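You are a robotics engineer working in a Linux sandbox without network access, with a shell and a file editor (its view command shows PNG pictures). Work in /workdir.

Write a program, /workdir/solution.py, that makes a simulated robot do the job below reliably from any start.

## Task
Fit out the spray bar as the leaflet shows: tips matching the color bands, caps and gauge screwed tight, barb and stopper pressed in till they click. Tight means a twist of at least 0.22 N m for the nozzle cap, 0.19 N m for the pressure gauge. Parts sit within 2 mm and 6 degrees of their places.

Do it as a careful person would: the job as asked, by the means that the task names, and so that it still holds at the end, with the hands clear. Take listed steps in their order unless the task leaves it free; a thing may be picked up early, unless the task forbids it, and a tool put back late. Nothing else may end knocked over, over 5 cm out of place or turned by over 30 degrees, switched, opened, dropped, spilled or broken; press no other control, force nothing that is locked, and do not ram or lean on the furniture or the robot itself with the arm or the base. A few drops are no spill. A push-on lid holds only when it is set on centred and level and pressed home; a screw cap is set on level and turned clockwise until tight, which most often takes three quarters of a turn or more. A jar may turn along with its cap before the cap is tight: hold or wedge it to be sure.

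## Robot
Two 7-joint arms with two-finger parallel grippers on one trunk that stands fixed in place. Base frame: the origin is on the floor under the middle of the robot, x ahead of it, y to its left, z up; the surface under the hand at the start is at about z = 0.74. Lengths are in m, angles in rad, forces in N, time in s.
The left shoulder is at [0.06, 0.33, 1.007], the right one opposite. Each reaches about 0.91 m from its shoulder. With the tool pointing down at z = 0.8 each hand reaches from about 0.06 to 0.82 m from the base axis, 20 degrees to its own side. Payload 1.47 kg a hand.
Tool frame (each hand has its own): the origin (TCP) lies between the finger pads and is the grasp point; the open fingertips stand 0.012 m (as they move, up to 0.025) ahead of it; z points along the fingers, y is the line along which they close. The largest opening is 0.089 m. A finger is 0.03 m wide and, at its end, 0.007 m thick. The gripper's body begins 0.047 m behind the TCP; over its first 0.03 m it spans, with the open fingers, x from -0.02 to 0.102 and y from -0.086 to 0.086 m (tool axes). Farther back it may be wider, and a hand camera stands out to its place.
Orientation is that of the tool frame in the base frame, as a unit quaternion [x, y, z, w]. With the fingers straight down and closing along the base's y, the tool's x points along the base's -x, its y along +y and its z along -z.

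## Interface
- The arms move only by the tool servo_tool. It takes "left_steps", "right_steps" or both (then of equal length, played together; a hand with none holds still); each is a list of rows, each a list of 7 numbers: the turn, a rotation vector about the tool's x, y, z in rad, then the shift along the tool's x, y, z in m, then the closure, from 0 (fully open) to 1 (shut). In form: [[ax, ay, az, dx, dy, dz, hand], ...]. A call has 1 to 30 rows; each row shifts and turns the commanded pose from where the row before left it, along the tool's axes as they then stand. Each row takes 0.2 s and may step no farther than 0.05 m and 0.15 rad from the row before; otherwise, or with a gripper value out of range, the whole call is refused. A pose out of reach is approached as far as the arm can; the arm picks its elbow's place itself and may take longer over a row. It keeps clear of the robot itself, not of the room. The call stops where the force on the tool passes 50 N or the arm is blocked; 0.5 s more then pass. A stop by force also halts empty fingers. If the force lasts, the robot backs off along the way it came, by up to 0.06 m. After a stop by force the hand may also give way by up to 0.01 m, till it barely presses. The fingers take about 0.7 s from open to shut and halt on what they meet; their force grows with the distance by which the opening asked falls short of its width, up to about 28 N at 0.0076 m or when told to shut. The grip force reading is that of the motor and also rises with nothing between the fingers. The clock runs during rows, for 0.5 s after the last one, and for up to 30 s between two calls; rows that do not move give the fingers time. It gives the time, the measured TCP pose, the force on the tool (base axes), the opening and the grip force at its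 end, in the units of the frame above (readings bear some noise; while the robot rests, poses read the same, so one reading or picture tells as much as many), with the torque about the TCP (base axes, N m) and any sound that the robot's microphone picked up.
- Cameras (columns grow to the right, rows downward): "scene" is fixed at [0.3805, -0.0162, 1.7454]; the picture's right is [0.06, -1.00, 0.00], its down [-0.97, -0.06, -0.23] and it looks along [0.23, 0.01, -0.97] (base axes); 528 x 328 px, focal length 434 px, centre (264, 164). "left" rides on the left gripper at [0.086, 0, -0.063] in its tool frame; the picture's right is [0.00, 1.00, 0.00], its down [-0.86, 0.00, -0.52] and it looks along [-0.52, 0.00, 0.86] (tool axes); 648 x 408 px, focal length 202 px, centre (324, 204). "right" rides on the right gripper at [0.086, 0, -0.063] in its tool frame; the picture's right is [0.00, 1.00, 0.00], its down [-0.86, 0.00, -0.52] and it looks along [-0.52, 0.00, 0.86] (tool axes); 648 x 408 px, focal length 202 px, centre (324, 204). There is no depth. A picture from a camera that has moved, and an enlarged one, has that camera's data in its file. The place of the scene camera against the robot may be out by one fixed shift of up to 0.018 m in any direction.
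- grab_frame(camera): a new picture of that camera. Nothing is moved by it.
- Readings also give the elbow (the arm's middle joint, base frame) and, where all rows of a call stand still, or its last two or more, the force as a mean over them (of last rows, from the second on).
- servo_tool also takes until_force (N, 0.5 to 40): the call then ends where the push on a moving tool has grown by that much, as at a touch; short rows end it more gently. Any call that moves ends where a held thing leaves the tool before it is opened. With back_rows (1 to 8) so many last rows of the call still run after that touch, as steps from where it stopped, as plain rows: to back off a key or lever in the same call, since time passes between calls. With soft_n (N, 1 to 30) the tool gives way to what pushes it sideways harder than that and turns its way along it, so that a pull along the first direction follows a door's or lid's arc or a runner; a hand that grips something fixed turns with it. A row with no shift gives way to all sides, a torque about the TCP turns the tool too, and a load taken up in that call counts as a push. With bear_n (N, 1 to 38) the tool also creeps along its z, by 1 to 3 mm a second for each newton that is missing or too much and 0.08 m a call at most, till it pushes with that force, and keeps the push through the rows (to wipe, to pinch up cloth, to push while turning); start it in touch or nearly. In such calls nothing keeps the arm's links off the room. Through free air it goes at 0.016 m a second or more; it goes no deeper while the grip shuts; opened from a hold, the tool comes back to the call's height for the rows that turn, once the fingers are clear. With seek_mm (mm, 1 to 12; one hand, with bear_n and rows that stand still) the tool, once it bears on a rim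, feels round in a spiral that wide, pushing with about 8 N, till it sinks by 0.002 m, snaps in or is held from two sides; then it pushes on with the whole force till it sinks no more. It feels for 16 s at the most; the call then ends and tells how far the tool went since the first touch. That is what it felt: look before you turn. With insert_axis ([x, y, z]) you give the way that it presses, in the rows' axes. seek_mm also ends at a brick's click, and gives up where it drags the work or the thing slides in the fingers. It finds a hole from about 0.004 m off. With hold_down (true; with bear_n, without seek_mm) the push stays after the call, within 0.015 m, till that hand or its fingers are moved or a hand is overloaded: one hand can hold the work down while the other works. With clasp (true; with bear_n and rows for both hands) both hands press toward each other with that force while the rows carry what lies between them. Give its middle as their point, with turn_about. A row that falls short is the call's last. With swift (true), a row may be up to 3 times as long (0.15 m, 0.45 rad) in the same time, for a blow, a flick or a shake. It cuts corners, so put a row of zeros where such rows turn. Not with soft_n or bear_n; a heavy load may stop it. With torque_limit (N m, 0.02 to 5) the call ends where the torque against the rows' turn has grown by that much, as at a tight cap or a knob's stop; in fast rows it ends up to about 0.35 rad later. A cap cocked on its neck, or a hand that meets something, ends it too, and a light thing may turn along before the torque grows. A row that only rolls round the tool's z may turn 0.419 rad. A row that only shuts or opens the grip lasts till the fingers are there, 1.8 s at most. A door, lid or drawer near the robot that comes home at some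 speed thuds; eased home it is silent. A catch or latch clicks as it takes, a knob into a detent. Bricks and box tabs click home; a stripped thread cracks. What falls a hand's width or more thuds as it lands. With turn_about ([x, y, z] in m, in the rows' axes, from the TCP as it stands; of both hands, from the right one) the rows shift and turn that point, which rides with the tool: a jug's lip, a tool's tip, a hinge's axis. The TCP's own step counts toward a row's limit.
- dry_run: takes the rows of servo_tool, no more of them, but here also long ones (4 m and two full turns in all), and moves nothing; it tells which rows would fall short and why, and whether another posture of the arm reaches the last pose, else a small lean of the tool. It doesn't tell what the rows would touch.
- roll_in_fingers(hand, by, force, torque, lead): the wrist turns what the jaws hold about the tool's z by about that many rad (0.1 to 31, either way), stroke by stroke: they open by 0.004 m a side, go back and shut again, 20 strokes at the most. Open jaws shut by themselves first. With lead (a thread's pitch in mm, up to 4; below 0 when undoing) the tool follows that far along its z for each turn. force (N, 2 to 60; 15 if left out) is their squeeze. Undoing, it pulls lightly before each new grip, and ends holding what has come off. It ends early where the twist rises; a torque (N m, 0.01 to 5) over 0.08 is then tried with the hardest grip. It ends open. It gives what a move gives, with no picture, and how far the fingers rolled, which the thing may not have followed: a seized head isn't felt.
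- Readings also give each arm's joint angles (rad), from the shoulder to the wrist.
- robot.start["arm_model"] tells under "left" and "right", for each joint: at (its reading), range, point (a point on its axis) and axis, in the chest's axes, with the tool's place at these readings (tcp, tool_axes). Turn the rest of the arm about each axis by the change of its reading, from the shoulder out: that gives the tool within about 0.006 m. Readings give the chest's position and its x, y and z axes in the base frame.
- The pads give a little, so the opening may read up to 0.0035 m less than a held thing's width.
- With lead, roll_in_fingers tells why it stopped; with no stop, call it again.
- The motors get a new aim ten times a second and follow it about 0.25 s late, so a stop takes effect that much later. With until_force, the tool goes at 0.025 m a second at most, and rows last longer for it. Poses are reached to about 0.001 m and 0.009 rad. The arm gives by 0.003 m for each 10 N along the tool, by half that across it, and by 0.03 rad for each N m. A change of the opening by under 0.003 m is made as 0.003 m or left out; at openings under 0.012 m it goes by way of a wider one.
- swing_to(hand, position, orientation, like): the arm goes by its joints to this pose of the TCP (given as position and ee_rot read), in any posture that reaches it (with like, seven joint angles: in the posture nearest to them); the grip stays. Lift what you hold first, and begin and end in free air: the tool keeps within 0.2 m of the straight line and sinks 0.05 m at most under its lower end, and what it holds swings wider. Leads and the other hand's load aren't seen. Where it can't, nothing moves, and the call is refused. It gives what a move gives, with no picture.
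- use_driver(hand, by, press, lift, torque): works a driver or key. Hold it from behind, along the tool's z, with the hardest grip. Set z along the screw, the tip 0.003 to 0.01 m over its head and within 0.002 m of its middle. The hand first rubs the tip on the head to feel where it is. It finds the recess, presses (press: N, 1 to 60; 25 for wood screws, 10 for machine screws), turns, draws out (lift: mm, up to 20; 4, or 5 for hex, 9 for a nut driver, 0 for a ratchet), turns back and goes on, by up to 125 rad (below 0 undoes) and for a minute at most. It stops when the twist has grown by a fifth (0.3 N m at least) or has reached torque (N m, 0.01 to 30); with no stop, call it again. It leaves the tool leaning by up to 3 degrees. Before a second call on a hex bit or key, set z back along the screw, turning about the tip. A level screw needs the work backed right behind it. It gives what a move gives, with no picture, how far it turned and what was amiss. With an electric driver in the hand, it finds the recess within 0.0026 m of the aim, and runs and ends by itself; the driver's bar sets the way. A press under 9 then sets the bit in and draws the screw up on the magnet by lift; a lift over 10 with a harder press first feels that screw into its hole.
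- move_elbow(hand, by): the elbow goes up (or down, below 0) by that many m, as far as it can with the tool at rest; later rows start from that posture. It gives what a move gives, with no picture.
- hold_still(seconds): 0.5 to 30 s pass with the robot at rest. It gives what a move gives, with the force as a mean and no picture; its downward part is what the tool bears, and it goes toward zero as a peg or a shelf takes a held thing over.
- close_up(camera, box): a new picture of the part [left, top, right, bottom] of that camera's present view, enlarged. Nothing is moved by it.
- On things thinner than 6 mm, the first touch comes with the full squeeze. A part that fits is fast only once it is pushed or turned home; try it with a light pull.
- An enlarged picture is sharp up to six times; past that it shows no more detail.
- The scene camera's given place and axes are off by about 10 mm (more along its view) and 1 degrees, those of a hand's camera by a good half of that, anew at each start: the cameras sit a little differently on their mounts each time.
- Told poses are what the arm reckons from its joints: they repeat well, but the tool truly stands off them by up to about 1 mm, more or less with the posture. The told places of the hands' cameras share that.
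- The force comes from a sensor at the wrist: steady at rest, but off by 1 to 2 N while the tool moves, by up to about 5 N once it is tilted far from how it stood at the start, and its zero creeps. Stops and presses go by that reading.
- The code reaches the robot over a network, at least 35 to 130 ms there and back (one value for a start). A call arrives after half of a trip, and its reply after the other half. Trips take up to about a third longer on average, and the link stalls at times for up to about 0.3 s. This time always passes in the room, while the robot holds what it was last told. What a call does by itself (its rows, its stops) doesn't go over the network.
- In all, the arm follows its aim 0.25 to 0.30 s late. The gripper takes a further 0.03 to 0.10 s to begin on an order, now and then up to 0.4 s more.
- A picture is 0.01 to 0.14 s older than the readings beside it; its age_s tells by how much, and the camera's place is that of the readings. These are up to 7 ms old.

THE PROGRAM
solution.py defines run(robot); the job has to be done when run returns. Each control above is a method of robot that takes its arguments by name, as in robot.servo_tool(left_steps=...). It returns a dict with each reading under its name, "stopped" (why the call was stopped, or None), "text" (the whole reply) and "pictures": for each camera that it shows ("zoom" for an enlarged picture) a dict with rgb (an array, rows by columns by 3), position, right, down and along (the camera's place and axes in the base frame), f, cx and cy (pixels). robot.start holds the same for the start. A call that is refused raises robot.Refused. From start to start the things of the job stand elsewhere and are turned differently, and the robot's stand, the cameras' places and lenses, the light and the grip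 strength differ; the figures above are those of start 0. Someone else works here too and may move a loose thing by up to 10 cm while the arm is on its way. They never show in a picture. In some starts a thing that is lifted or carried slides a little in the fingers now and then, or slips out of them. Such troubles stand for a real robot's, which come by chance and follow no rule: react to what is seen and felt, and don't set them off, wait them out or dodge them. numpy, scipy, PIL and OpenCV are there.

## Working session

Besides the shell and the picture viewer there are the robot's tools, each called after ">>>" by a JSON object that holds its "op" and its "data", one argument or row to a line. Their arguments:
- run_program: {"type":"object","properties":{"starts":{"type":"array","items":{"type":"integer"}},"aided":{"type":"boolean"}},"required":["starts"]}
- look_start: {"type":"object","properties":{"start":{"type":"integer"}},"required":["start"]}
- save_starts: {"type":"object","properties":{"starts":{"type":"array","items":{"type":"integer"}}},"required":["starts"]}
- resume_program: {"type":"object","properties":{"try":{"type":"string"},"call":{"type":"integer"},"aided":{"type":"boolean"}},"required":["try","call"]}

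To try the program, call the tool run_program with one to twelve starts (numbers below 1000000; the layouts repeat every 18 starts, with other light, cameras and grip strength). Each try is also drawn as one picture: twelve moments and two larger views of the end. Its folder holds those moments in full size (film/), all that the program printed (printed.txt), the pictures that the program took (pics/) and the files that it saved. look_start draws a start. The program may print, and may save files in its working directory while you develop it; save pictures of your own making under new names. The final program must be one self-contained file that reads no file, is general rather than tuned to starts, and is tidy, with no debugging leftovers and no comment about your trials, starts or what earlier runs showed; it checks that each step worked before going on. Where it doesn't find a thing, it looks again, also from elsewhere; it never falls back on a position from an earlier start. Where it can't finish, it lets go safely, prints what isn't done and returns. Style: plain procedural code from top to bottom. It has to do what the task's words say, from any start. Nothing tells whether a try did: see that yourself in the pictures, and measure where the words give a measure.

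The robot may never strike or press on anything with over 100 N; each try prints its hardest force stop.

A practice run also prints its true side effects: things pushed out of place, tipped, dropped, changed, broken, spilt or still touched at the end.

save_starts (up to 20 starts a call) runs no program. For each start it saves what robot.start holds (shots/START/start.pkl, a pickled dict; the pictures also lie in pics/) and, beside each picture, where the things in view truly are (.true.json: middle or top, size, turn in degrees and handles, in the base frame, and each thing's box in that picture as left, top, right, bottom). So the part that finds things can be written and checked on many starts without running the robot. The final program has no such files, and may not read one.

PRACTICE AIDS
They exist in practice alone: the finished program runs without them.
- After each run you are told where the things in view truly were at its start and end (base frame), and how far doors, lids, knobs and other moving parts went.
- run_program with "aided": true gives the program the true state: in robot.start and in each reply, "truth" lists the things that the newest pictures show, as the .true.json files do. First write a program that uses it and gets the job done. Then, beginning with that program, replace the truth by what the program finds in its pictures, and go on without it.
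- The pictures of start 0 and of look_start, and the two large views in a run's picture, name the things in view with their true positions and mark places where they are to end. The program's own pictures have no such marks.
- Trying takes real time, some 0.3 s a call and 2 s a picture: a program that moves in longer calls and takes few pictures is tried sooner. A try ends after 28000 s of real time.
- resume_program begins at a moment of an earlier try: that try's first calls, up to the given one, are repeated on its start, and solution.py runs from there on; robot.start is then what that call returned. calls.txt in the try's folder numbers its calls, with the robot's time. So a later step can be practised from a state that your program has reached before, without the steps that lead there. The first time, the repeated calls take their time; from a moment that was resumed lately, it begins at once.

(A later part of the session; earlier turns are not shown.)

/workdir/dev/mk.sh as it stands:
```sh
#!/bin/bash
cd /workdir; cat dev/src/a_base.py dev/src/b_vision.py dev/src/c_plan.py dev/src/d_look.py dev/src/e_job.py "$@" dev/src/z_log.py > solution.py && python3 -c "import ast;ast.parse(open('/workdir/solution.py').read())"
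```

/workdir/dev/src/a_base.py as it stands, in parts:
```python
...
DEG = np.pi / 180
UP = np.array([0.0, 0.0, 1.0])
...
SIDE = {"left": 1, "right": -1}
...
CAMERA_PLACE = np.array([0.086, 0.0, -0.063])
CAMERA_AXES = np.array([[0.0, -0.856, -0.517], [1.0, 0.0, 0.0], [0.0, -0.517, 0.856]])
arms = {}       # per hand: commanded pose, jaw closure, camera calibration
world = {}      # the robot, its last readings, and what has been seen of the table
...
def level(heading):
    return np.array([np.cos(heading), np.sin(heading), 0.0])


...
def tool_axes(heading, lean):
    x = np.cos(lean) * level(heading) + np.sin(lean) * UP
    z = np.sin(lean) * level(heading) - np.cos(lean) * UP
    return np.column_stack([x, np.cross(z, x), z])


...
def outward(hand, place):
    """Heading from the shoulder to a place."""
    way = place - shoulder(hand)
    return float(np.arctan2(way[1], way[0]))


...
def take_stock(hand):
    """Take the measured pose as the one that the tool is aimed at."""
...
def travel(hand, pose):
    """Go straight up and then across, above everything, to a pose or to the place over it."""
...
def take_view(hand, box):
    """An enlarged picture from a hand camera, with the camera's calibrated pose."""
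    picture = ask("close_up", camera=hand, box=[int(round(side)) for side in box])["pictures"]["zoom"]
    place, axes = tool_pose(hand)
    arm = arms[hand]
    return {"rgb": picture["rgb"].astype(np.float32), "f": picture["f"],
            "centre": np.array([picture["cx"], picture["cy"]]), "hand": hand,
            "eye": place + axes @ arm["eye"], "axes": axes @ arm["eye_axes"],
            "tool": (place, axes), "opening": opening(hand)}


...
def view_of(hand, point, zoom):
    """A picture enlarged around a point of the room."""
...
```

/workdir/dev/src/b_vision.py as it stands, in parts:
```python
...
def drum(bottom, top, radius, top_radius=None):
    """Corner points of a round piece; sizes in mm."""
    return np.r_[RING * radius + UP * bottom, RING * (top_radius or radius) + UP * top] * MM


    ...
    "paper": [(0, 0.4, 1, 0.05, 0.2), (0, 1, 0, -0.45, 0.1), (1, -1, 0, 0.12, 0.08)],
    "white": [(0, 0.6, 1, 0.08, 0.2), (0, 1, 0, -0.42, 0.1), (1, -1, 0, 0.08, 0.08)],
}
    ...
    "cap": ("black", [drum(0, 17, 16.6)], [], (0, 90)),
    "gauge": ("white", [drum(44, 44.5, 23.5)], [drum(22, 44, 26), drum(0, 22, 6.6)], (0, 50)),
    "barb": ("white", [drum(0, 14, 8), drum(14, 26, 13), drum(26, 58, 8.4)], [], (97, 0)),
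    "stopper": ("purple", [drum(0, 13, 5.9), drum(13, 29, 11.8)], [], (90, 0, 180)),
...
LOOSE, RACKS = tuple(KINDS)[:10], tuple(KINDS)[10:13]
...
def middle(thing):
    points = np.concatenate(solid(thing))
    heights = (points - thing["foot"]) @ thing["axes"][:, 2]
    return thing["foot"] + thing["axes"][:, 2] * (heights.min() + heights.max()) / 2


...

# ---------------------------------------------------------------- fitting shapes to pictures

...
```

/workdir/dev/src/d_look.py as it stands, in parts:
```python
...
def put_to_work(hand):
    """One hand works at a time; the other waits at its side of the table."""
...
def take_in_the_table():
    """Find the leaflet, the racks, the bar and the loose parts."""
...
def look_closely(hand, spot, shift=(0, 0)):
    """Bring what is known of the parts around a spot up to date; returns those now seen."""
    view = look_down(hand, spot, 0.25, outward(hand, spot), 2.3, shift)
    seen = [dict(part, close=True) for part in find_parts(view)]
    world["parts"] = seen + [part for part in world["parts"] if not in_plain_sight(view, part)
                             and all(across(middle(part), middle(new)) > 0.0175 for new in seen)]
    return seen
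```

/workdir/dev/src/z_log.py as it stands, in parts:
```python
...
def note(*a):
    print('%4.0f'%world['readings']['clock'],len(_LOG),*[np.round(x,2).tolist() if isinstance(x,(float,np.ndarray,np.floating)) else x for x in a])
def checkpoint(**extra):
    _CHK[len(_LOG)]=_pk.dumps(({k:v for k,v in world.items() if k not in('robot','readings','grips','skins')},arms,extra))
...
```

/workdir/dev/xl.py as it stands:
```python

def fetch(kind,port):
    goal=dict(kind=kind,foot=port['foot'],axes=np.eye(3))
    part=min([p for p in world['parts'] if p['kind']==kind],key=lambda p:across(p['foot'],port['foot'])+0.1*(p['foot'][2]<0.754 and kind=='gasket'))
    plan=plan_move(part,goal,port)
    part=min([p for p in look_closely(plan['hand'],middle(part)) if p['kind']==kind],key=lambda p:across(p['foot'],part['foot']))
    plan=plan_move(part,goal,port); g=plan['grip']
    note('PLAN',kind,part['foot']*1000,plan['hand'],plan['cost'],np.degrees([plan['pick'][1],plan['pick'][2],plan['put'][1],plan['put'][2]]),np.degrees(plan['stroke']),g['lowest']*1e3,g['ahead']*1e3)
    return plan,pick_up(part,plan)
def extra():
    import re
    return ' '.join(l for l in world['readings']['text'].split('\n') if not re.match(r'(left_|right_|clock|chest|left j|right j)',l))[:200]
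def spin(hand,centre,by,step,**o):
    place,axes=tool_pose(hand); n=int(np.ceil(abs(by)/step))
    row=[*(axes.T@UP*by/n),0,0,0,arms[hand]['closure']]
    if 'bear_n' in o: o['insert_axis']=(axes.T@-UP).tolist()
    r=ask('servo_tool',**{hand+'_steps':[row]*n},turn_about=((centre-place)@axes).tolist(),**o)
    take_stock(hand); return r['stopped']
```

View /workdir/v/a.png

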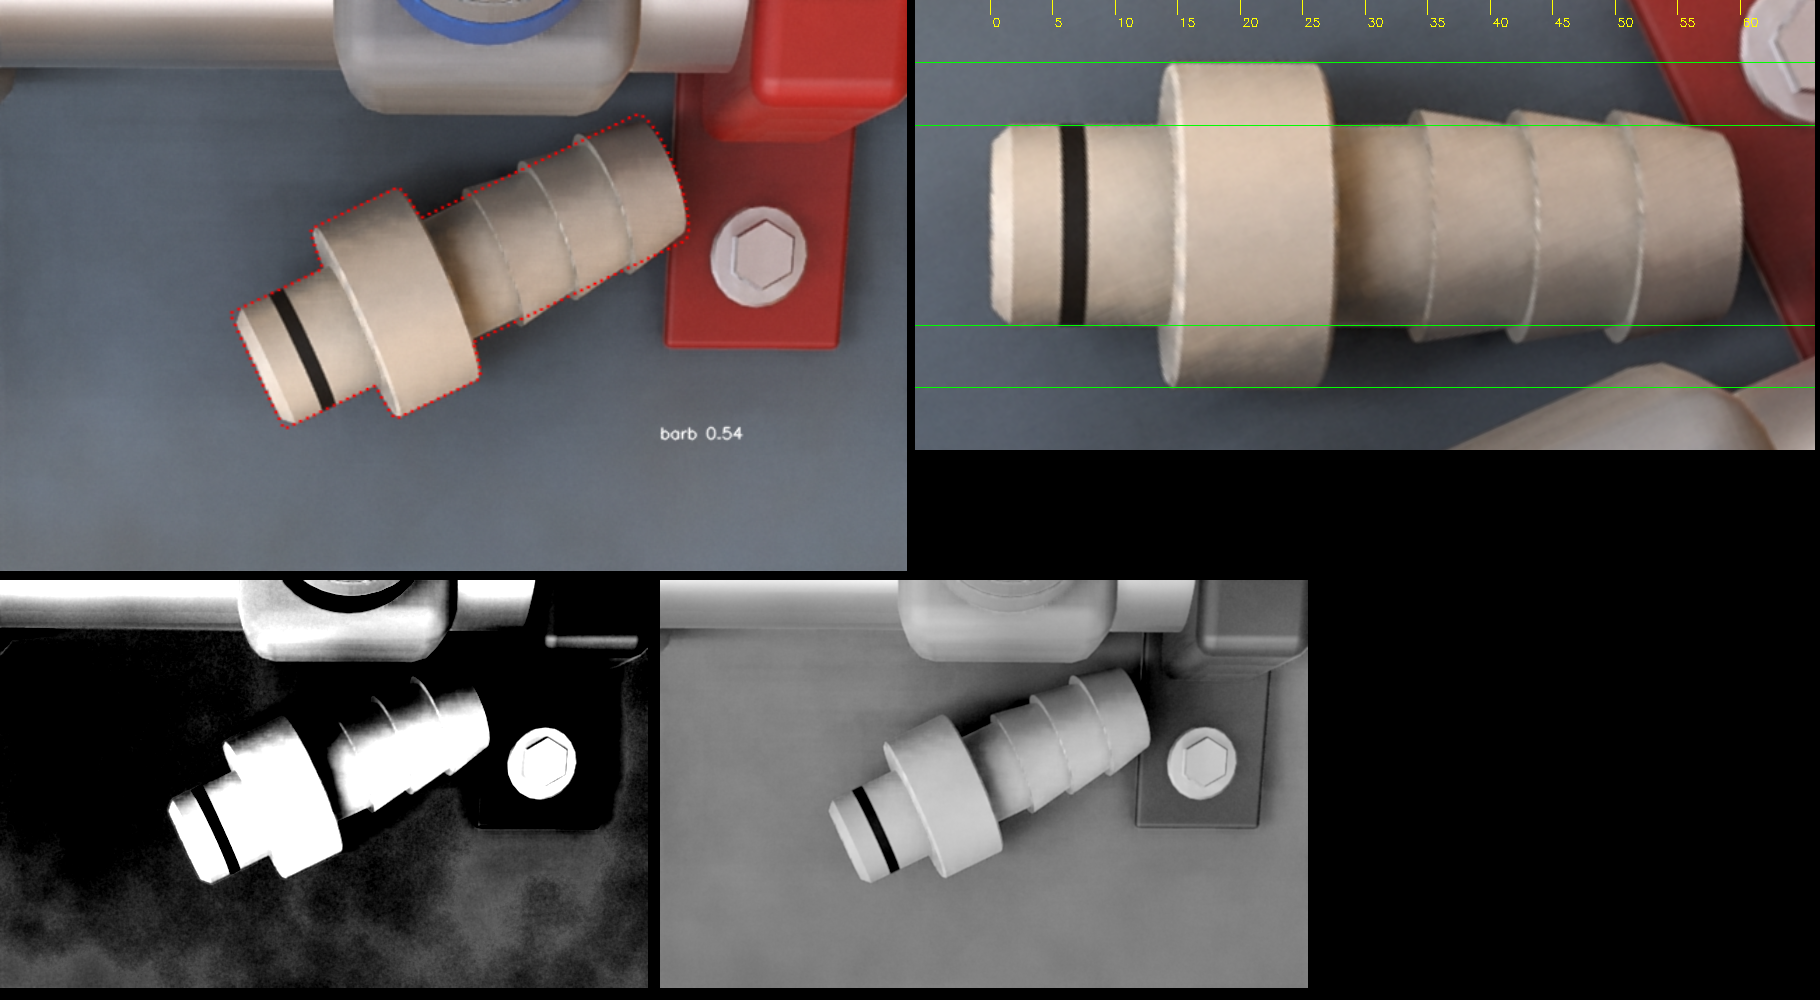

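```bash
cd /workdir; python3 - <<'E'
p='dev/src/b_vision.py'; s=open(p).read()
s=s.replace('''    "white": [(0, 0.6, 1, 0.08, 0.2), (0, 1, 0, -0.42, 0.1), (1, -1, 0, 0.08, 0.08)],''','''    "white": [(1.2, -1.2, 1, 0.28, 0.3), (0, 1, 0, -0.5, 0.1), (1, -1, 0, 0.08, 0.08), (-1, 0, 0, -0.45, 0.1)],''')
s=s.replace('''[drum(22, 44, 26), drum(0, 22, 6.6)]''','''[drum(22, 44, 25), drum(0, 22, 6.6)]''')
s=s.replace('''    "barb": ("white", [drum(0, 14, 8), drum(14, 26, 13), drum(26, 58, 8.4)], [], (97, 0)),''','''    "barb": ("white", [drum(0.4, 34, 7.9), drum(14, 26, 13)] + [drum(low, low + 8, 9.2, 7.6) for low in (34, 42, 50)], [], (97, 0)),''')
open(p,'w').write(s)
E
cat >> dev/xl.py <<'E'
def begin(robot):
    world.update({"robot": robot, "readings": robot.start, "at work": None})
    for hand in SIDE:
        lens = robot.start["pictures"][hand]
        arms[hand] = {"aim": (None, -np.pi * SIDE[hand], 0.0), "closure": 0.0, "eye": CAMERA_PLACE, "eye_axes": CAMERA_AXES, "held": None,
                      "lens": {"f": lens["f"], "centre": np.array([lens["cx"], lens["cy"]]), "size": np.array(lens["rgb"].shape[1::-1])}}
        take_stock(hand)
    put_to_work("left")
    take_in_the_table()
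E
cat > dev/x7.py <<'E'

def run(robot):
    begin(robot); checkpoint(tag='survey')
    from collections import Counter
    c=Counter(p['kind'] for p in world['parts']); note({k:c[k] for k in LOOSE if c[k]!=(4 if k in('strainer','gasket','cap') else 1)})
    for hand in ('right','left'):
        for p in [p for p in world['parts'] if p['kind'] in ('barb','stopper') and (middle(p)[1]>0)==(hand=='left')][:3]:
            look_closely(hand,middle(p))
        for port in (world['ports'][5:] if hand=='right' else world['ports'][:2]):
            put_to_work(hand); h=outward(hand,port['foot']); ax=tool_axes(h,45*DEG)
            travel(hand,(port['foot']+UP*0.19-level(h)*(0.06 if port['kind'] in('inlet','flush port') else 0.0)-ax@CAMERA_PLACE,h,45*DEG)); view_of(hand,port['foot'],6)
    checkpoint(tag='end')
E
dev/mk.sh dev/xl.py dev/x7.py
```

```text
(no output)
```

>>> {"op": "run_program", "data": {
  "starts": [22,23,24,25,27,28,29,31,32,33,34,35]
}}

```text
start 22: the program ran to its end; ended at 74 s after 43 calls; force stops 0; side effects: none; picture: runs/017_start22/film.png
truly, at the start (base frame, m): tip strainer middle [0.728, 0.3, 0.753], turned 90.0 degrees; tip gasket middle [0.64, 0.27, 0.757], turned -90.0 degrees; green spray tip middle [0.699, 0.12, 0.75], turned 131.0 degrees; tip strainer middle [0.696, -0.008, 0.753], turned 94.0 degrees; tip gasket middle [0.64, 0.22, 0.757], turned -90.0 degrees; yellow spray tip middle [0.696, 0.226, 0.75], turned -102.0 degrees; tip strainer middle [0.423, 0.302, 0.753], turned 77.0 degrees; tip gasket middle [0.64, 0.17, 0.757], turned -90.0 degrees; blue spray tip middle [0.658, -0.095, 0.75], turned -37.0 degrees; tip strainer middle [0.575, 0.044, 0.753], turned 90.0 degrees; tip gasket middle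 [0.64, 0.12, 0.757], turned -90.0 degrees; red spray tip middle [0.677, 0.059, 0.75], turned 92.0 degrees; nozzle cap middle [0.429, 0.053, 0.749], turned -101.0 degrees; nozzle cap middle [0.516, 0.005, 0.749], turned 83.0 degrees; nozzle cap middle [0.49, -0.313, 0.749], turned -86.0 degrees; nozzle cap middle [0.605, -0.082, 0.749], turned 45.0 degrees
truly, at the end (base frame, m): tip strainer middle [0.728, 0.3, 0.753], turned 90.0 degrees; tip gasket middle [0.64, 0.27, 0.757], turned -90.0 degrees; green spray tip middle [0.699, 0.12, 0.75], turned 131.0 degrees; tip strainer middle [0.696, -0.008, 0.753], turned 94.0 degrees; yellow spray tip middle [0.696, 0.226, 0.75], turned -102.0 degrees; tip strainer middle [0.423, 0.302, 0.753], turned 77.0 degrees; blue spray tip middle [0.658, -0.095, 0.75], turned -37.0 degrees; tip strainer middle [0.575, 0.044, 0.753], turned 90.0 degrees; tip gasket middle [0.64, 0.12, 0.757], turned -90.0 degrees; red spray tip middle [0.677, 0.059, 0.75], turned 92.0 degrees; nozzle cap middle [0.429, 0.053, 0.749], turned -101.0 degrees; nozzle cap middle [0.516, 0.005, 0.749], turned 83.0 degrees; nozzle cap middle [0.49, -0.313, 0.749], turned -86.0 degrees; nozzle cap middle [0.605, -0.082, 0.749], turned 45.0 degrees; hose barb middle [0.654, -0.455, 0.752], turned 133.0 degrees; flush stopper middle [0.459, -0.161, 0.752], turned -147.0 degrees
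  49 30 {'yellow tip': 2}

start 23: the program ran to its end; ended at 71 s after 43 calls; force stops 0; side effects: none; picture: runs/017_start23/film.png
truly, at the start (base frame, m): tip strainer middle [0.668, 0.366, 0.753], turned 147.0 degrees; tip gasket middle [0.59, 0.27, 0.757], turned -90.0 degrees; green spray tip middle [0.582, -0.401, 0.75], turned -69.0 degrees; tip strainer middle [0.728, 0.152, 0.753], turned 110.0 degrees; tip gasket middle [0.596, 0.235, 0.748], turned -94.0 degrees; yellow spray tip middle [0.415, 0.085, 0.75], turned 106.0 degrees; tip strainer middle [0.441, 0.013, 0.753], turned -180.0 degrees; tip gasket middle [0.587, 0.153, 0.748], turned -91.0 degrees; blue spray tip middle [0.628, 0.048, 0.75], turned 49.0 degrees; tip strainer middle [0.49, -0.215, 0.753], turned 66.0 degrees; tip gasket middle [0.59, 0.12, 0.757], turned -90.0 degrees; red spray tip middle [0.557, -0.076, 0.75], turned -49.0 degrees; nozzle cap middle [0.574, -0.023, 0.749], turned -113.0 degrees; nozzle cap middle [0.704, -0.312, 0.749], turned -140.0 degrees; nozzle cap middle [0.497, -0.111, 0.749], turned 109.0 degrees; nozzle cap middle [0.502, -0.05, 0.749], turned 109.0 degrees
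truly, at the end (base frame, m): tip strainer middle [0.668, 0.366, 0.753], turned 147.0 degrees; tip gasket middle [0.59, 0.27, 0.757], turned -90.0 degrees; green spray tip middle [0.582, -0.401, 0.75], turned -69.0 degrees; tip strainer middle [0.728, 0.152, 0.753], turned 110.0 degrees; yellow spray tip middle [0.415, 0.085, 0.75], turned 106.0 degrees; tip strainer middle [0.441, 0.013, 0.753], turned -180.0 degrees; tip gasket middle [0.587, 0.153, 0.748], turned -91.0 degrees; blue spray tip middle [0.628, 0.048, 0.75], turned 49.0 degrees; tip strainer middle [0.49, -0.215, 0.753], turned 66.0 degrees; tip gasket middle [0.59, 0.12, 0.757], turned -90.0 degrees; red spray tip middle [0.557, -0.076, 0.75], turned -49.0 degrees; nozzle cap middle [0.574, -0.023, 0.749], turned -113.0 degrees; nozzle cap middle [0.704, -0.312, 0.749], turned -140.0 degrees; nozzle cap middle [0.497, -0.111, 0.749], turned 109.0 degrees; nozzle cap middle [0.502, -0.05, 0.749], turned 109.0 degrees; hose barb middle [0.4, -0.053, 0.752], turned 41.0 degrees
  48 30 {}

start 24: the program ran to its end; ended at 71 s after 43 calls; force stops 0; side effects: none; picture: runs/017_start24/film.png
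truly, at the start (base frame, m): tip strainer middle [0.523, 0.065, 0.753], turned 131.0 degrees; tip gasket middle [0.589, 0.333, 0.753], turned -102.0 degrees; green spray tip middle [0.631, -0.056, 0.75], turned -106.0 degrees; tip strainer middle [0.554, 0.308, 0.753], turned -178.0 degrees; tip gasket middle [0.595, 0.285, 0.748], turned -95.0 degrees; yellow spray tip middle [0.612, -0.127, 0.75], turned 89.0 degrees; tip strainer middle [0.523, 0.112, 0.753], turned 152.0 degrees; tip gasket middle [0.591, 0.237, 0.748], turned -78.0 degrees; blue spray tip middle [0.444, 0.042, 0.75], turned 9.0 degrees; tip strainer middle [0.416, 0.283, 0.753], turned 115.0 degrees; tip gasket middle [0.59, 0.17, 0.757], turned -90.0 degrees; red spray tip middle [0.568, 0.06, 0.75], turned 177.0 degrees; nozzle cap middle [0.75, 0.246, 0.749], turned 131.0 degrees; nozzle cap middle [0.446, 0.204, 0.749], turned -132.0 degrees; nozzle cap middle [0.553, -0.011, 0.749], turned 100.0 degrees; nozzle cap middle [0.456, -0.379, 0.749], turned -47.0 degrees
truly, at the end (base frame, m): tip strainer middle [0.523, 0.065, 0.753], turned 131.0 degrees; tip gasket middle [0.589, 0.333, 0.753], turned -102.0 degrees; green spray tip middle [0.631, -0.056, 0.75], turned -106.0 degrees; tip strainer middle [0.554, 0.308, 0.753], turned -178.0 degrees; tip gasket middle [0.595, 0.285, 0.748], turned -95.0 degrees; yellow spray tip middle [0.612, -0.127, 0.75], turned 89.0 degrees; tip strainer middle [0.523, 0.112, 0.753], turned 152.0 degrees; tip gasket middle [0.591, 0.237, 0.748], turned -78.0 degrees; blue spray tip middle [0.444, 0.042, 0.75], turned 9.0 degrees; tip strainer middle [0.416, 0.283, 0.753], turned 115.0 degrees; tip gasket middle [0.59, 0.17, 0.757], turned -90.0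 degrees; red spray tip middle [0.568, 0.06, 0.75], turned 177.0 degrees; nozzle cap middle [0.75, 0.246, 0.749], turned 131.0 degrees; nozzle cap middle [0.446, 0.204, 0.749], turned -132.0 degrees; nozzle cap middle [0.553, -0.011, 0.749], turned 100.0 degrees; nozzle cap middle [0.456, -0.379, 0.749], turned -47.0 degrees
  48 30 {'yellow tip': 2, 'cap': 5}

start 25: the program ran to its end; ended at 76 s after 43 calls; force stops 0; side effects: none; picture: runs/017_start25/film.png
truly, at the start (base frame, m): tip strainer middle [0.381, 0.036, 0.753], turned 125.0 degrees; tip gasket middle [0.596, 0.333, 0.753], turned -75.0 degrees; green spray tip middle [0.46, -0.103, 0.75], turned -15.0 degrees; tip strainer middle [0.586, 0.395, 0.753], turned 31.0 degrees; tip gasket middle [0.59, 0.27, 0.757], turned -90.0 degrees; yellow spray tip middle [0.562, 0.107, 0.75], turned 58.0 degrees; tip strainer middle [0.369, -0.012, 0.753], turned -134.0 degrees; tip gasket middle [0.59, 0.22, 0.757], turned -90.0 degrees; blue spray tip middle [0.608, 0.091, 0.75], turned 65.0 degrees; tip strainer middle [0.45, 0.37, 0.753], turned -83.0 degrees; tip gasket middle [0.59, 0.17, 0.757], turned -90.0 degrees; red spray tip middle [0.589, -0.046, 0.75], turned 106.0 degrees; nozzle cap middle [0.666, 0.249, 0.749], turned -136.0 degrees; nozzle cap middle [0.531, -0.004, 0.749], turned -172.0 degrees; nozzle cap middle [0.626, -0.291, 0.749], turned -164.0 degrees; nozzle cap middle [0.648, -0.024, 0.749], turned -46.0 degrees
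truly, at the end (base frame, m): tip strainer middle [0.381, 0.036, 0.753], turned 125.0 degrees; tip gasket middle [0.596, 0.333, 0.753], turned -75.0 degrees; green spray tip middle [0.46, -0.103, 0.75], turned -15.0 degrees; tip strainer middle [0.586, 0.395, 0.753], turned 31.0 degrees; tip gasket middle [0.59, 0.27, 0.757], turned -90.0 degrees; yellow spray tip middle [0.562, 0.107, 0.75], turned 58.0 degrees; tip strainer middle [0.369, -0.012, 0.753], turned -134.0 degrees; tip gasket middle [0.59, 0.22, 0.757], turned -90.0 degrees; blue spray tip middle [0.608, 0.091, 0.75], turned 65.0 degrees; tip strainer middle [0.45, 0.37, 0.753], turned -83.0 degrees; tip gasket middle [0.59, 0.17, 0.757], turned -90.0 degrees; red spray tip middle [0.589, -0.046, 0.75], turned 106.0 degrees; nozzle cap middle [0.666, 0.249, 0.749], turned -136.0 degrees; nozzle cap middle [0.531, -0.004, 0.749], turned -172.0 degrees; nozzle cap middle [0.626, -0.291, 0.749], turned -164.0 degrees; nozzle cap middle [0.648, -0.024, 0.749], turned -46.0 degrees
  50 30 {'strainer': 5}

start 27: the program ran to its end; ended at 73 s after 43 calls; force stops 0; side effects: none; picture: runs/017_start27/film.png
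truly, at the start (base frame, m): tip strainer middle [0.546, -0.047, 0.753], turned 143.0 degrees; tip gasket middle [0.59, 0.27, 0.757], turned -90.0 degrees; green spray tip middle [0.619, -0.069, 0.75], turned 53.0 degrees; tip strainer middle [0.48, 0.1, 0.753], turned -104.0 degrees; tip gasket middle [0.59, 0.22, 0.757], turned -90.0 degrees; yellow spray tip middle [0.536, 0.361, 0.75], turned -79.0 degrees; tip strainer middle [0.627, -0.206, 0.753], turned 100.0 degrees; tip gasket middle [0.588, 0.157, 0.753], turned -78.0 degrees; blue spray tip middle [0.4, -0.357, 0.75], turned -108.0 degrees; tip strainer middle [0.624, 0.356, 0.753], turned -111.0 degrees; tip gasket middle [0.59, 0.12, 0.757], turned -90.0 degrees; red spray tip middle [0.431, -0.307, 0.75], turned 128.0 degrees; nozzle cap middle [0.793, 0.169, 0.749], turned -136.0 degrees; nozzle cap middle [0.418, 0.033, 0.749], turned -7.0 degrees; nozzle cap middle [0.754, -0.299, 0.749], turned -146.0 degrees; nozzle cap middle [0.431, -0.044, 0.749], turned 32.0 degrees
truly, at the end (base frame, m): tip strainer middle [0.546, -0.047, 0.753], turned 143.0 degrees; tip gasket middle [0.59, 0.27, 0.757], turned -90.0 degrees; green spray tip middle [0.619, -0.069, 0.75], turned 53.0 degrees; tip strainer middle [0.48, 0.1, 0.753], turned -104.0 degrees; tip gasket middle [0.59, 0.22, 0.757], turned -90.0 degrees; yellow spray tip middle [0.536, 0.361, 0.75], turned -79.0 degrees; tip strainer middle [0.627, -0.206, 0.753], turned 100.0 degrees; tip gasket middle [0.588, 0.157, 0.753], turned -78.0 degrees; blue spray tip middle [0.4, -0.357, 0.75], turned -108.0 degrees; tip strainer middle [0.624, 0.356, 0.753], turned -111.0 degrees; tip gasket middle [0.59, 0.12, 0.757], turned -90.0 degrees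; red spray tip middle [0.431, -0.307, 0.75], turned 128.0 degrees; nozzle cap middle [0.793, 0.169, 0.749], turned -136.0 degrees; nozzle cap middle [0.418, 0.033, 0.749], turned -7.0 degrees; nozzle cap middle [0.754, -0.299, 0.749], turned -146.0 degrees; nozzle cap middle [0.431, -0.044, 0.749], turned 32.0 degrees
  49 30 {'strainer': 5, 'yellow tip': 2}

start 28: the program ran to its end; ended at 74 s after 43 calls; force stops 0; side effects: none; picture: runs/017_start28/film.png
truly, at the start (base frame, m): tip strainer middle [0.551, 0.333, 0.753], turned 106.0 degrees; tip gasket middle [0.598, 0.255, 0.748], turned -88.0 degrees; green spray tip middle [0.771, -0.232, 0.75], turned -117.0 degrees; tip strainer middle [0.609, 0.003, 0.753], turned 103.0 degrees; tip gasket middle [0.59, 0.22, 0.757], turned -90.0 degrees; yellow spray tip middle [0.454, 0.009, 0.75], turned -177.0 degrees; tip strainer middle [0.654, 0.266, 0.753], turned 97.0 degrees; tip gasket middle [0.59, 0.17, 0.757], turned -90.0 degrees; blue spray tip middle [0.483, 0.05, 0.75], turned -93.0 degrees; tip strainer middle [0.367, 0.176, 0.753], turned -9.0 degrees; tip gasket middle [0.59, 0.12, 0.757], turned -90.0 degrees; red spray tip middle [0.601, -0.345, 0.75], turned 144.0 degrees; nozzle cap middle [0.653, -0.096, 0.749], turned 166.0 degrees; nozzle cap middle [0.429, -0.312, 0.749], turned -1.0 degrees; nozzle cap middle [0.392, -0.215, 0.749], turned -109.0 degrees; nozzle cap middle [0.604, -0.203, 0.749], turned -68.0 degrees
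truly, at the end (base frame, m): tip strainer middle [0.551, 0.333, 0.753], turned 106.0 degrees; tip gasket middle [0.598, 0.255, 0.748], turned -88.0 degrees; green spray tip middle [0.771, -0.232, 0.75], turned -117.0 degrees; tip strainer middle [0.609, 0.003, 0.753], turned 103.0 degrees; tip gasket middle [0.59, 0.22, 0.757], turned -90.0 degrees; yellow spray tip middle [0.454, 0.009, 0.75], turned -177.0 degrees; tip strainer middle [0.654, 0.266, 0.753], turned 97.0 degrees; tip gasket middle [0.59, 0.17, 0.757], turned -90.0 degrees; blue spray tip middle [0.483, 0.05, 0.75], turned -93.0 degrees; tip strainer middle [0.367, 0.176, 0.753], turned -9.0 degrees; tip gasket middle [0.59, 0.12, 0.757], turned -90.0 degrees; red spray tip middle [0.601, -0.345, 0.75], turned 144.0 degrees; nozzle cap middle [0.653, -0.096, 0.749], turned 166.0 degrees; nozzle cap middle [0.429, -0.312, 0.749], turned -1.0 degrees; nozzle cap middle [0.392, -0.215, 0.749], turned -109.0 degrees; nozzle cap middle [0.604, -0.203, 0.749], turned -68.0 degrees
  48 30 {'strainer': 6, 'yellow tip': 2}

start 29: the program ran to its end; ended at 72 s after 43 calls; force stops 0; side effects: none; picture: runs/017_start29/film.png
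truly, at the start (base frame, m): tip strainer middle [0.795, 0.074, 0.753], turned 107.0 degrees; tip gasket middle [0.59, 0.32, 0.757], turned -90.0 degrees; green spray tip middle [0.64, 0.248, 0.75], turned 41.0 degrees; tip strainer middle [0.367, 0.166, 0.753], turned 13.0 degrees; tip gasket middle [0.586, 0.293, 0.748], turned -82.0 degrees; yellow spray tip middle [0.361, 0.075, 0.75], turned 153.0 degrees; tip strainer middle [0.401, 0.292, 0.753], turned -95.0 degrees; tip gasket middle [0.598, 0.236, 0.748], turned -97.0 degrees; blue spray tip middle [0.495, -0.032, 0.75], turned -100.0 degrees; tip strainer middle [0.646, 0.185, 0.753], turned -36.0 degrees; tip gasket middle [0.59, 0.17, 0.757], turned -90.0 degrees; red spray tip middle [0.621, -0.021, 0.75], turned -172.0 degrees; nozzle cap middle [0.574, -0.115, 0.749], turned 80.0 degrees; nozzle cap middle [0.628, -0.226, 0.749], turned -103.0 degrees; nozzle cap middle [0.616, -0.365, 0.749], turned 129.0 degrees; nozzle cap middle [0.613, -0.285, 0.749], turned -100.0 degrees
truly, at the end (base frame, m): tip strainer middle [0.795, 0.074, 0.753], turned 107.0 degrees; tip gasket middle [0.59, 0.32, 0.757], turned -90.0 degrees; green spray tip middle [0.64, 0.248, 0.75], turned 41.0 degrees; tip strainer middle [0.367, 0.166, 0.753], turned 13.0 degrees; tip gasket middle [0.586, 0.293, 0.748], turned -82.0 degrees; yellow spray tip middle [0.361, 0.075, 0.75], turned 153.0 degrees; tip strainer middle [0.401, 0.292, 0.753], turned -95.0 degrees; tip gasket middle [0.598, 0.236, 0.748], turned -97.0 degrees; blue spray tip middle [0.495, -0.032, 0.75], turned -100.0 degrees; tip strainer middle [0.646, 0.185, 0.753], turned -36.0 degrees; tip gasket middle [0.59, 0.17, 0.757], turned -90.0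 degrees; red spray tip middle [0.621, -0.021, 0.75], turned -172.0 degrees; nozzle cap middle [0.574, -0.115, 0.749], turned 80.0 degrees; nozzle cap middle [0.628, -0.226, 0.749], turned -103.0 degrees; nozzle cap middle [0.616, -0.365, 0.749], turned 129.0 degrees; nozzle cap middle [0.613, -0.285, 0.749], turned -100.0 degrees
  48 30 {'yellow tip': 2}

start 31: the program ran to its end; ended at 72 s after 43 calls; force stops 0; side effects: none; picture: runs/017_start31/film.png
truly, at the start (base frame, m): tip strainer middle [0.51, 0.1, 0.753], turned 54.0 degrees; tip gasket middle [0.689, 0.207, 0.753], turned -86.0 degrees; green spray tip middle [0.524, -0.115, 0.75], turned -122.0 degrees; tip strainer middle [0.63, 0.02, 0.753], turned -141.0 degrees; tip gasket middle [0.69, 0.17, 0.757], turned -90.0 degrees; yellow spray tip middle [0.74, 0.128, 0.75], turned 48.0 degrees; tip strainer middle [0.729, -0.075, 0.753], turned 151.0 degrees; tip gasket middle [0.69, 0.12, 0.757], turned -90.0 degrees; blue spray tip middle [0.562, 0.016, 0.75], turned 85.0 degrees; tip strainer middle [0.556, 0.096, 0.753], turned 13.0 degrees; tip gasket middle [0.69, 0.07, 0.757], turned -90.0 degrees; red spray tip middle [0.419, 0.165, 0.75], turned -114.0 degrees; nozzle cap middle [0.698, -0.012, 0.749], turned -77.0 degrees; nozzle cap middle [0.549, -0.317, 0.749], turned 45.0 degrees; nozzle cap middle [0.639, -0.194, 0.749], turned 168.0 degrees; nozzle cap middle [0.505, -0.199, 0.749], turned 149.0 degrees
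truly, at the end (base frame, m): tip strainer middle [0.51, 0.1, 0.753], turned 54.0 degrees; tip gasket middle [0.689, 0.207, 0.753], turned -86.0 degrees; green spray tip middle [0.524, -0.115, 0.75], turned -122.0 degrees; tip strainer middle [0.63, 0.02, 0.753], turned -141.0 degrees; tip gasket middle [0.69, 0.17, 0.757], turned -90.0 degrees; yellow spray tip middle [0.74, 0.128, 0.75], turned 48.0 degrees; tip strainer middle [0.729, -0.075, 0.753], turned 151.0 degrees; tip gasket middle [0.69, 0.12, 0.757], turned -90.0 degrees; blue spray tip middle [0.562, 0.016, 0.75], turned 85.0 degrees; tip strainer middle [0.556, 0.096, 0.753], turned 13.0 degrees; tip gasket middle [0.69, 0.07, 0.757], turned -90.0 degrees; red spray tip middle [0.419, 0.165, 0.75], turned -114.0 degrees; nozzle cap middle [0.698, -0.012, 0.749], turned -77.0 degrees; nozzle cap middle [0.549, -0.317, 0.749], turned 45.0 degrees; nozzle cap middle [0.639, -0.194, 0.749], turned 168.0 degrees; nozzle cap middle [0.505, -0.199, 0.749], turned 149.0 degrees
  50 30 {'gauge': 0}

start 32: the program ran to its end; ended at 71 s after 43 calls; force stops 0; side effects: none; picture: runs/017_start32/film.png
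truly, at the start (base frame, m): tip strainer middle [0.636, 0.093, 0.753], turned -50.0 degrees; tip gasket middle [0.632, 0.337, 0.748], turned -85.0 degrees; green spray tip middle [0.632, -0.152, 0.75], turned 104.0 degrees; tip strainer middle [0.6, 0.037, 0.753], turned 7.0 degrees; tip gasket middle [0.64, 0.27, 0.757], turned -90.0 degrees; yellow spray tip middle [0.476, -0.002, 0.75], turned -14.0 degrees; tip strainer middle [0.711, 0.227, 0.753], turned -160.0 degrees; tip gasket middle [0.64, 0.22, 0.757], turned -90.0 degrees; blue spray tip middle [0.555, -0.355, 0.75], turned -87.0 degrees; tip strainer middle [0.487, 0.143, 0.753], turned -19.0 degrees; tip gasket middle [0.64, 0.17, 0.757], turned -90.0 degrees; red spray tip middle [0.417, -0.118, 0.75], turned -36.0 degrees; nozzle cap middle [0.579, 0.091, 0.749], turned 51.0 degrees; nozzle cap middle [0.716, -0.214, 0.749], turned -31.0 degrees; nozzle cap middle [0.649, -0.298, 0.749], turned -118.0 degrees; nozzle cap middle [0.71, 0.005, 0.749], turned -140.0 degrees
truly, at the end (base frame, m): tip strainer middle [0.636, 0.093, 0.753], turned -50.0 degrees; green spray tip middle [0.632, -0.152, 0.75], turned 104.0 degrees; tip strainer middle [0.6, 0.037, 0.753], turned 7.0 degrees; yellow spray tip middle [0.476, -0.002, 0.75], turned -14.0 degrees; tip strainer middle [0.711, 0.227, 0.753], turned -160.0 degrees; tip gasket middle [0.64, 0.22, 0.757], turned -90.0 degrees; blue spray tip middle [0.555, -0.355, 0.75], turned -87.0 degrees; tip strainer middle [0.487, 0.143, 0.753], turned -19.0 degrees; tip gasket middle [0.64, 0.17, 0.757], turned -90.0 degrees; red spray tip middle [0.417, -0.118, 0.75], turned -36.0 degrees; nozzle cap middle [0.579, 0.091, 0.749], turned 51.0 degrees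; nozzle cap middle [0.716, -0.214, 0.749], turned -31.0 degrees; nozzle cap middle [0.649, -0.298, 0.749], turned -118.0 degrees; nozzle cap middle [0.71, 0.005, 0.749], turned -140.0 degrees; hose barb middle [0.63, -0.205, 0.752], turned 58.0 degrees; flush stopper middle [0.709, -0.335, 0.752], turned 67.0 degrees
  48 30 {'strainer': 7, 'yellow tip': 0}

start 33: the program ran to its end; ended at 69 s after 43 calls; force stops 0; side effects: none; picture: runs/017_start33/film.png
truly, at the start (base frame, m): tip strainer middle [0.715, 0.205, 0.753], turned -153.0 degrees; tip gasket middle [0.59, 0.12, 0.757], turned -90.0 degrees; green spray tip middle [0.35, -0.053, 0.75], turned 31.0 degrees; tip strainer middle [0.607, -0.201, 0.753], turned 31.0 degrees; tip gasket middle [0.588, 0.053, 0.748], turned -91.0 degrees; yellow spray tip middle [0.513, -0.301, 0.75], turned -15.0 degrees; tip strainer middle [0.463, -0.17, 0.753], turned -76.0 degrees; tip gasket middle [0.59, 0.02, 0.757], turned -90.0 degrees; blue spray tip middle [0.668, -0.396, 0.75], turned 165.0 degrees; tip strainer middle [0.549, -0.074, 0.753], turned -33.0 degrees; tip gasket middle [0.59, -0.03, 0.757], turned -90.0 degrees; red spray tip middle [0.452, -0.025, 0.75], turned 79.0 degrees; nozzle cap middle [0.408, 0.188, 0.749], turned 31.0 degrees; nozzle cap middle [0.618, -0.26, 0.749], turned 56.0 degrees; nozzle cap middle [0.407, -0.347, 0.749], turned 48.0 degrees; nozzle cap middle [0.604, -0.091, 0.749], turned -167.0 degrees
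truly, at the end (base frame, m): tip strainer middle [0.715, 0.205, 0.753], turned -153.0 degrees; tip gasket middle [0.59, 0.12, 0.757], turned -90.0 degrees; green spray tip middle [0.35, -0.053, 0.75], turned 31.0 degrees; tip strainer middle [0.607, -0.201, 0.753], turned 31.0 degrees; tip gasket middle [0.588, 0.053, 0.748], turned -91.0 degrees; yellow spray tip middle [0.513, -0.301, 0.75], turned -15.0 degrees; tip strainer middle [0.463, -0.17, 0.753], turned -76.0 degrees; tip gasket middle [0.59, 0.02, 0.757], turned -90.0 degrees; blue spray tip middle [0.668, -0.396, 0.75], turned 165.0 degrees; tip strainer middle [0.549, -0.074, 0.753], turned -33.0 degrees; tip gasket middle [0.59, -0.03, 0.757], turned -90.0 degrees; red spray tip middle [0.452, -0.025, 0.75], turned 79.0 degrees; nozzle cap middle [0.408, 0.188, 0.749], turned 31.0 degrees; nozzle cap middle [0.618, -0.26, 0.749], turned 56.0 degrees; nozzle cap middle [0.407, -0.347, 0.749], turned 48.0 degrees; nozzle cap middle [0.604, -0.091, 0.749], turned -167.0 degrees
  48 30 {'strainer': 5}

start 34: the program ran to its end; ended at 74 s after 43 calls; force stops 0; side effects: none; picture: runs/017_start34/film.png
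truly, at the start (base frame, m): tip strainer middle [0.525, 0.132, 0.753], turned -14.0 degrees; tip gasket middle [0.64, 0.22, 0.757], turned -90.0 degrees; green spray tip middle [0.623, -0.326, 0.75], turned -102.0 degrees; tip strainer middle [0.685, 0.309, 0.753], turned 158.0 degrees; tip gasket middle [0.64, 0.17, 0.757], turned -90.0 degrees; yellow spray tip middle [0.77, 0.18, 0.75], turned 150.0 degrees; tip strainer middle [0.436, 0.134, 0.753], turned 77.0 degrees; tip gasket middle [0.64, 0.12, 0.757], turned -90.0 degrees; blue spray tip middle [0.676, -0.127, 0.75], turned 174.0 degrees; tip strainer middle [0.715, -0.055, 0.753], turned 5.0 degrees; tip gasket middle [0.64, 0.07, 0.757], turned -90.0 degrees; red spray tip middle [0.697, 0.063, 0.75], turned -134.0 degrees; nozzle cap middle [0.633, -0.04, 0.749], turned -170.0 degrees; nozzle cap middle [0.607, -0.112, 0.749], turned -162.0 degrees; nozzle cap middle [0.504, -0.173, 0.749], turned -135.0 degrees; nozzle cap middle [0.57, -0.179, 0.749], turned -67.0 degrees
truly, at the end (base frame, m): tip strainer middle [0.525, 0.132, 0.753], turned -14.0 degrees; tip gasket middle [0.64, 0.22, 0.757], turned -90.0 degrees; green spray tip middle [0.623, -0.326, 0.75], turned -102.0 degrees; tip strainer middle [0.685, 0.309, 0.753], turned 158.0 degrees; tip gasket middle [0.64, 0.17, 0.757], turned -90.0 degrees; yellow spray tip middle [0.77, 0.18, 0.75], turned 150.0 degrees; tip strainer middle [0.436, 0.134, 0.753], turned 77.0 degrees; tip gasket middle [0.64, 0.12, 0.757], turned -90.0 degrees; blue spray tip middle [0.676, -0.127, 0.75], turned 174.0 degrees; tip strainer middle [0.715, -0.055, 0.753], turned 5.0 degrees; tip gasket middle [0.64, 0.07, 0.757], turned -90.0 degrees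; red spray tip middle [0.697, 0.063, 0.75], turned -134.0 degrees; nozzle cap middle [0.633, -0.04, 0.749], turned -170.0 degrees; nozzle cap middle [0.607, -0.112, 0.749], turned -162.0 degrees; nozzle cap middle [0.504, -0.173, 0.749], turned -135.0 degrees; nozzle cap middle [0.57, -0.179, 0.749], turned -67.0 degrees
  51 30 {'cap': 5}

start 35: the program ran to its end; ended at 75 s after 43 calls; force stops 0; side effects: none; picture: runs/017_start35/film.png
truly, at the start (base frame, m): tip strainer middle [0.557, -0.009, 0.753], turned -10.0 degrees; tip gasket middle [0.59, 0.32, 0.757], turned -90.0 degrees; green spray tip middle [0.547, -0.054, 0.75], turned 44.0 degrees; tip strainer middle [0.505, -0.052, 0.753], turned 80.0 degrees; tip gasket middle [0.59, 0.27, 0.757], turned -90.0 degrees; yellow spray tip middle [0.57, -0.108, 0.75], turned -5.0 degrees; tip strainer middle [0.524, 0.407, 0.753], turned 84.0 degrees; tip gasket middle [0.59, 0.22, 0.757], turned -90.0 degrees; blue spray tip middle [0.452, 0.082, 0.75], turned 88.0 degrees; tip strainer middle [0.467, 0.378, 0.753], turned -153.0 degrees; tip gasket middle [0.59, 0.17, 0.757], turned -90.0 degrees; red spray tip middle [0.397, -0.014, 0.75], turned -142.0 degrees; nozzle cap middle [0.751, 0.23, 0.749], turned -100.0 degrees; nozzle cap middle [0.671, 0.364, 0.749], turned -16.0 degrees; nozzle cap middle [0.635, 0.08, 0.749], turned -99.0 degrees; nozzle cap middle [0.493, -0.111, 0.749], turned -6.0 degrees
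truly, at the end (base frame, m): tip strainer middle [0.557, -0.009, 0.753], turned -10.0 degrees; tip gasket middle [0.59, 0.32, 0.757], turned -90.0 degrees; green spray tip middle [0.547, -0.054, 0.75], turned 44.0 degrees; tip strainer middle [0.505, -0.052, 0.753], turned 80.0 degrees; tip gasket middle [0.59, 0.27, 0.757], turned -90.0 degrees; yellow spray tip middle [0.57, -0.108, 0.75], turned -5.0 degrees; tip strainer middle [0.524, 0.407, 0.753], turned 84.0 degrees; tip gasket middle [0.59, 0.22, 0.757], turned -90.0 degrees; blue spray tip middle [0.452, 0.082, 0.75], turned 88.0 degrees; tip strainer middle [0.467, 0.378, 0.753], turned -153.0 degrees; tip gasket middle [0.59, 0.17, 0.757], turned -90.0 degrees; red spray tip middle [0.397, -0.014, 0.75], turned -142.0 degrees; nozzle cap middle [0.751, 0.23, 0.749], turned -100.0 degrees; nozzle cap middle [0.671, 0.364, 0.749], turned -16.0 degrees; nozzle cap middle [0.635, 0.08, 0.749], turned -99.0 degrees; nozzle cap middle [0.493, -0.111, 0.749], turned -6.0 degrees
  51 30 {}
```

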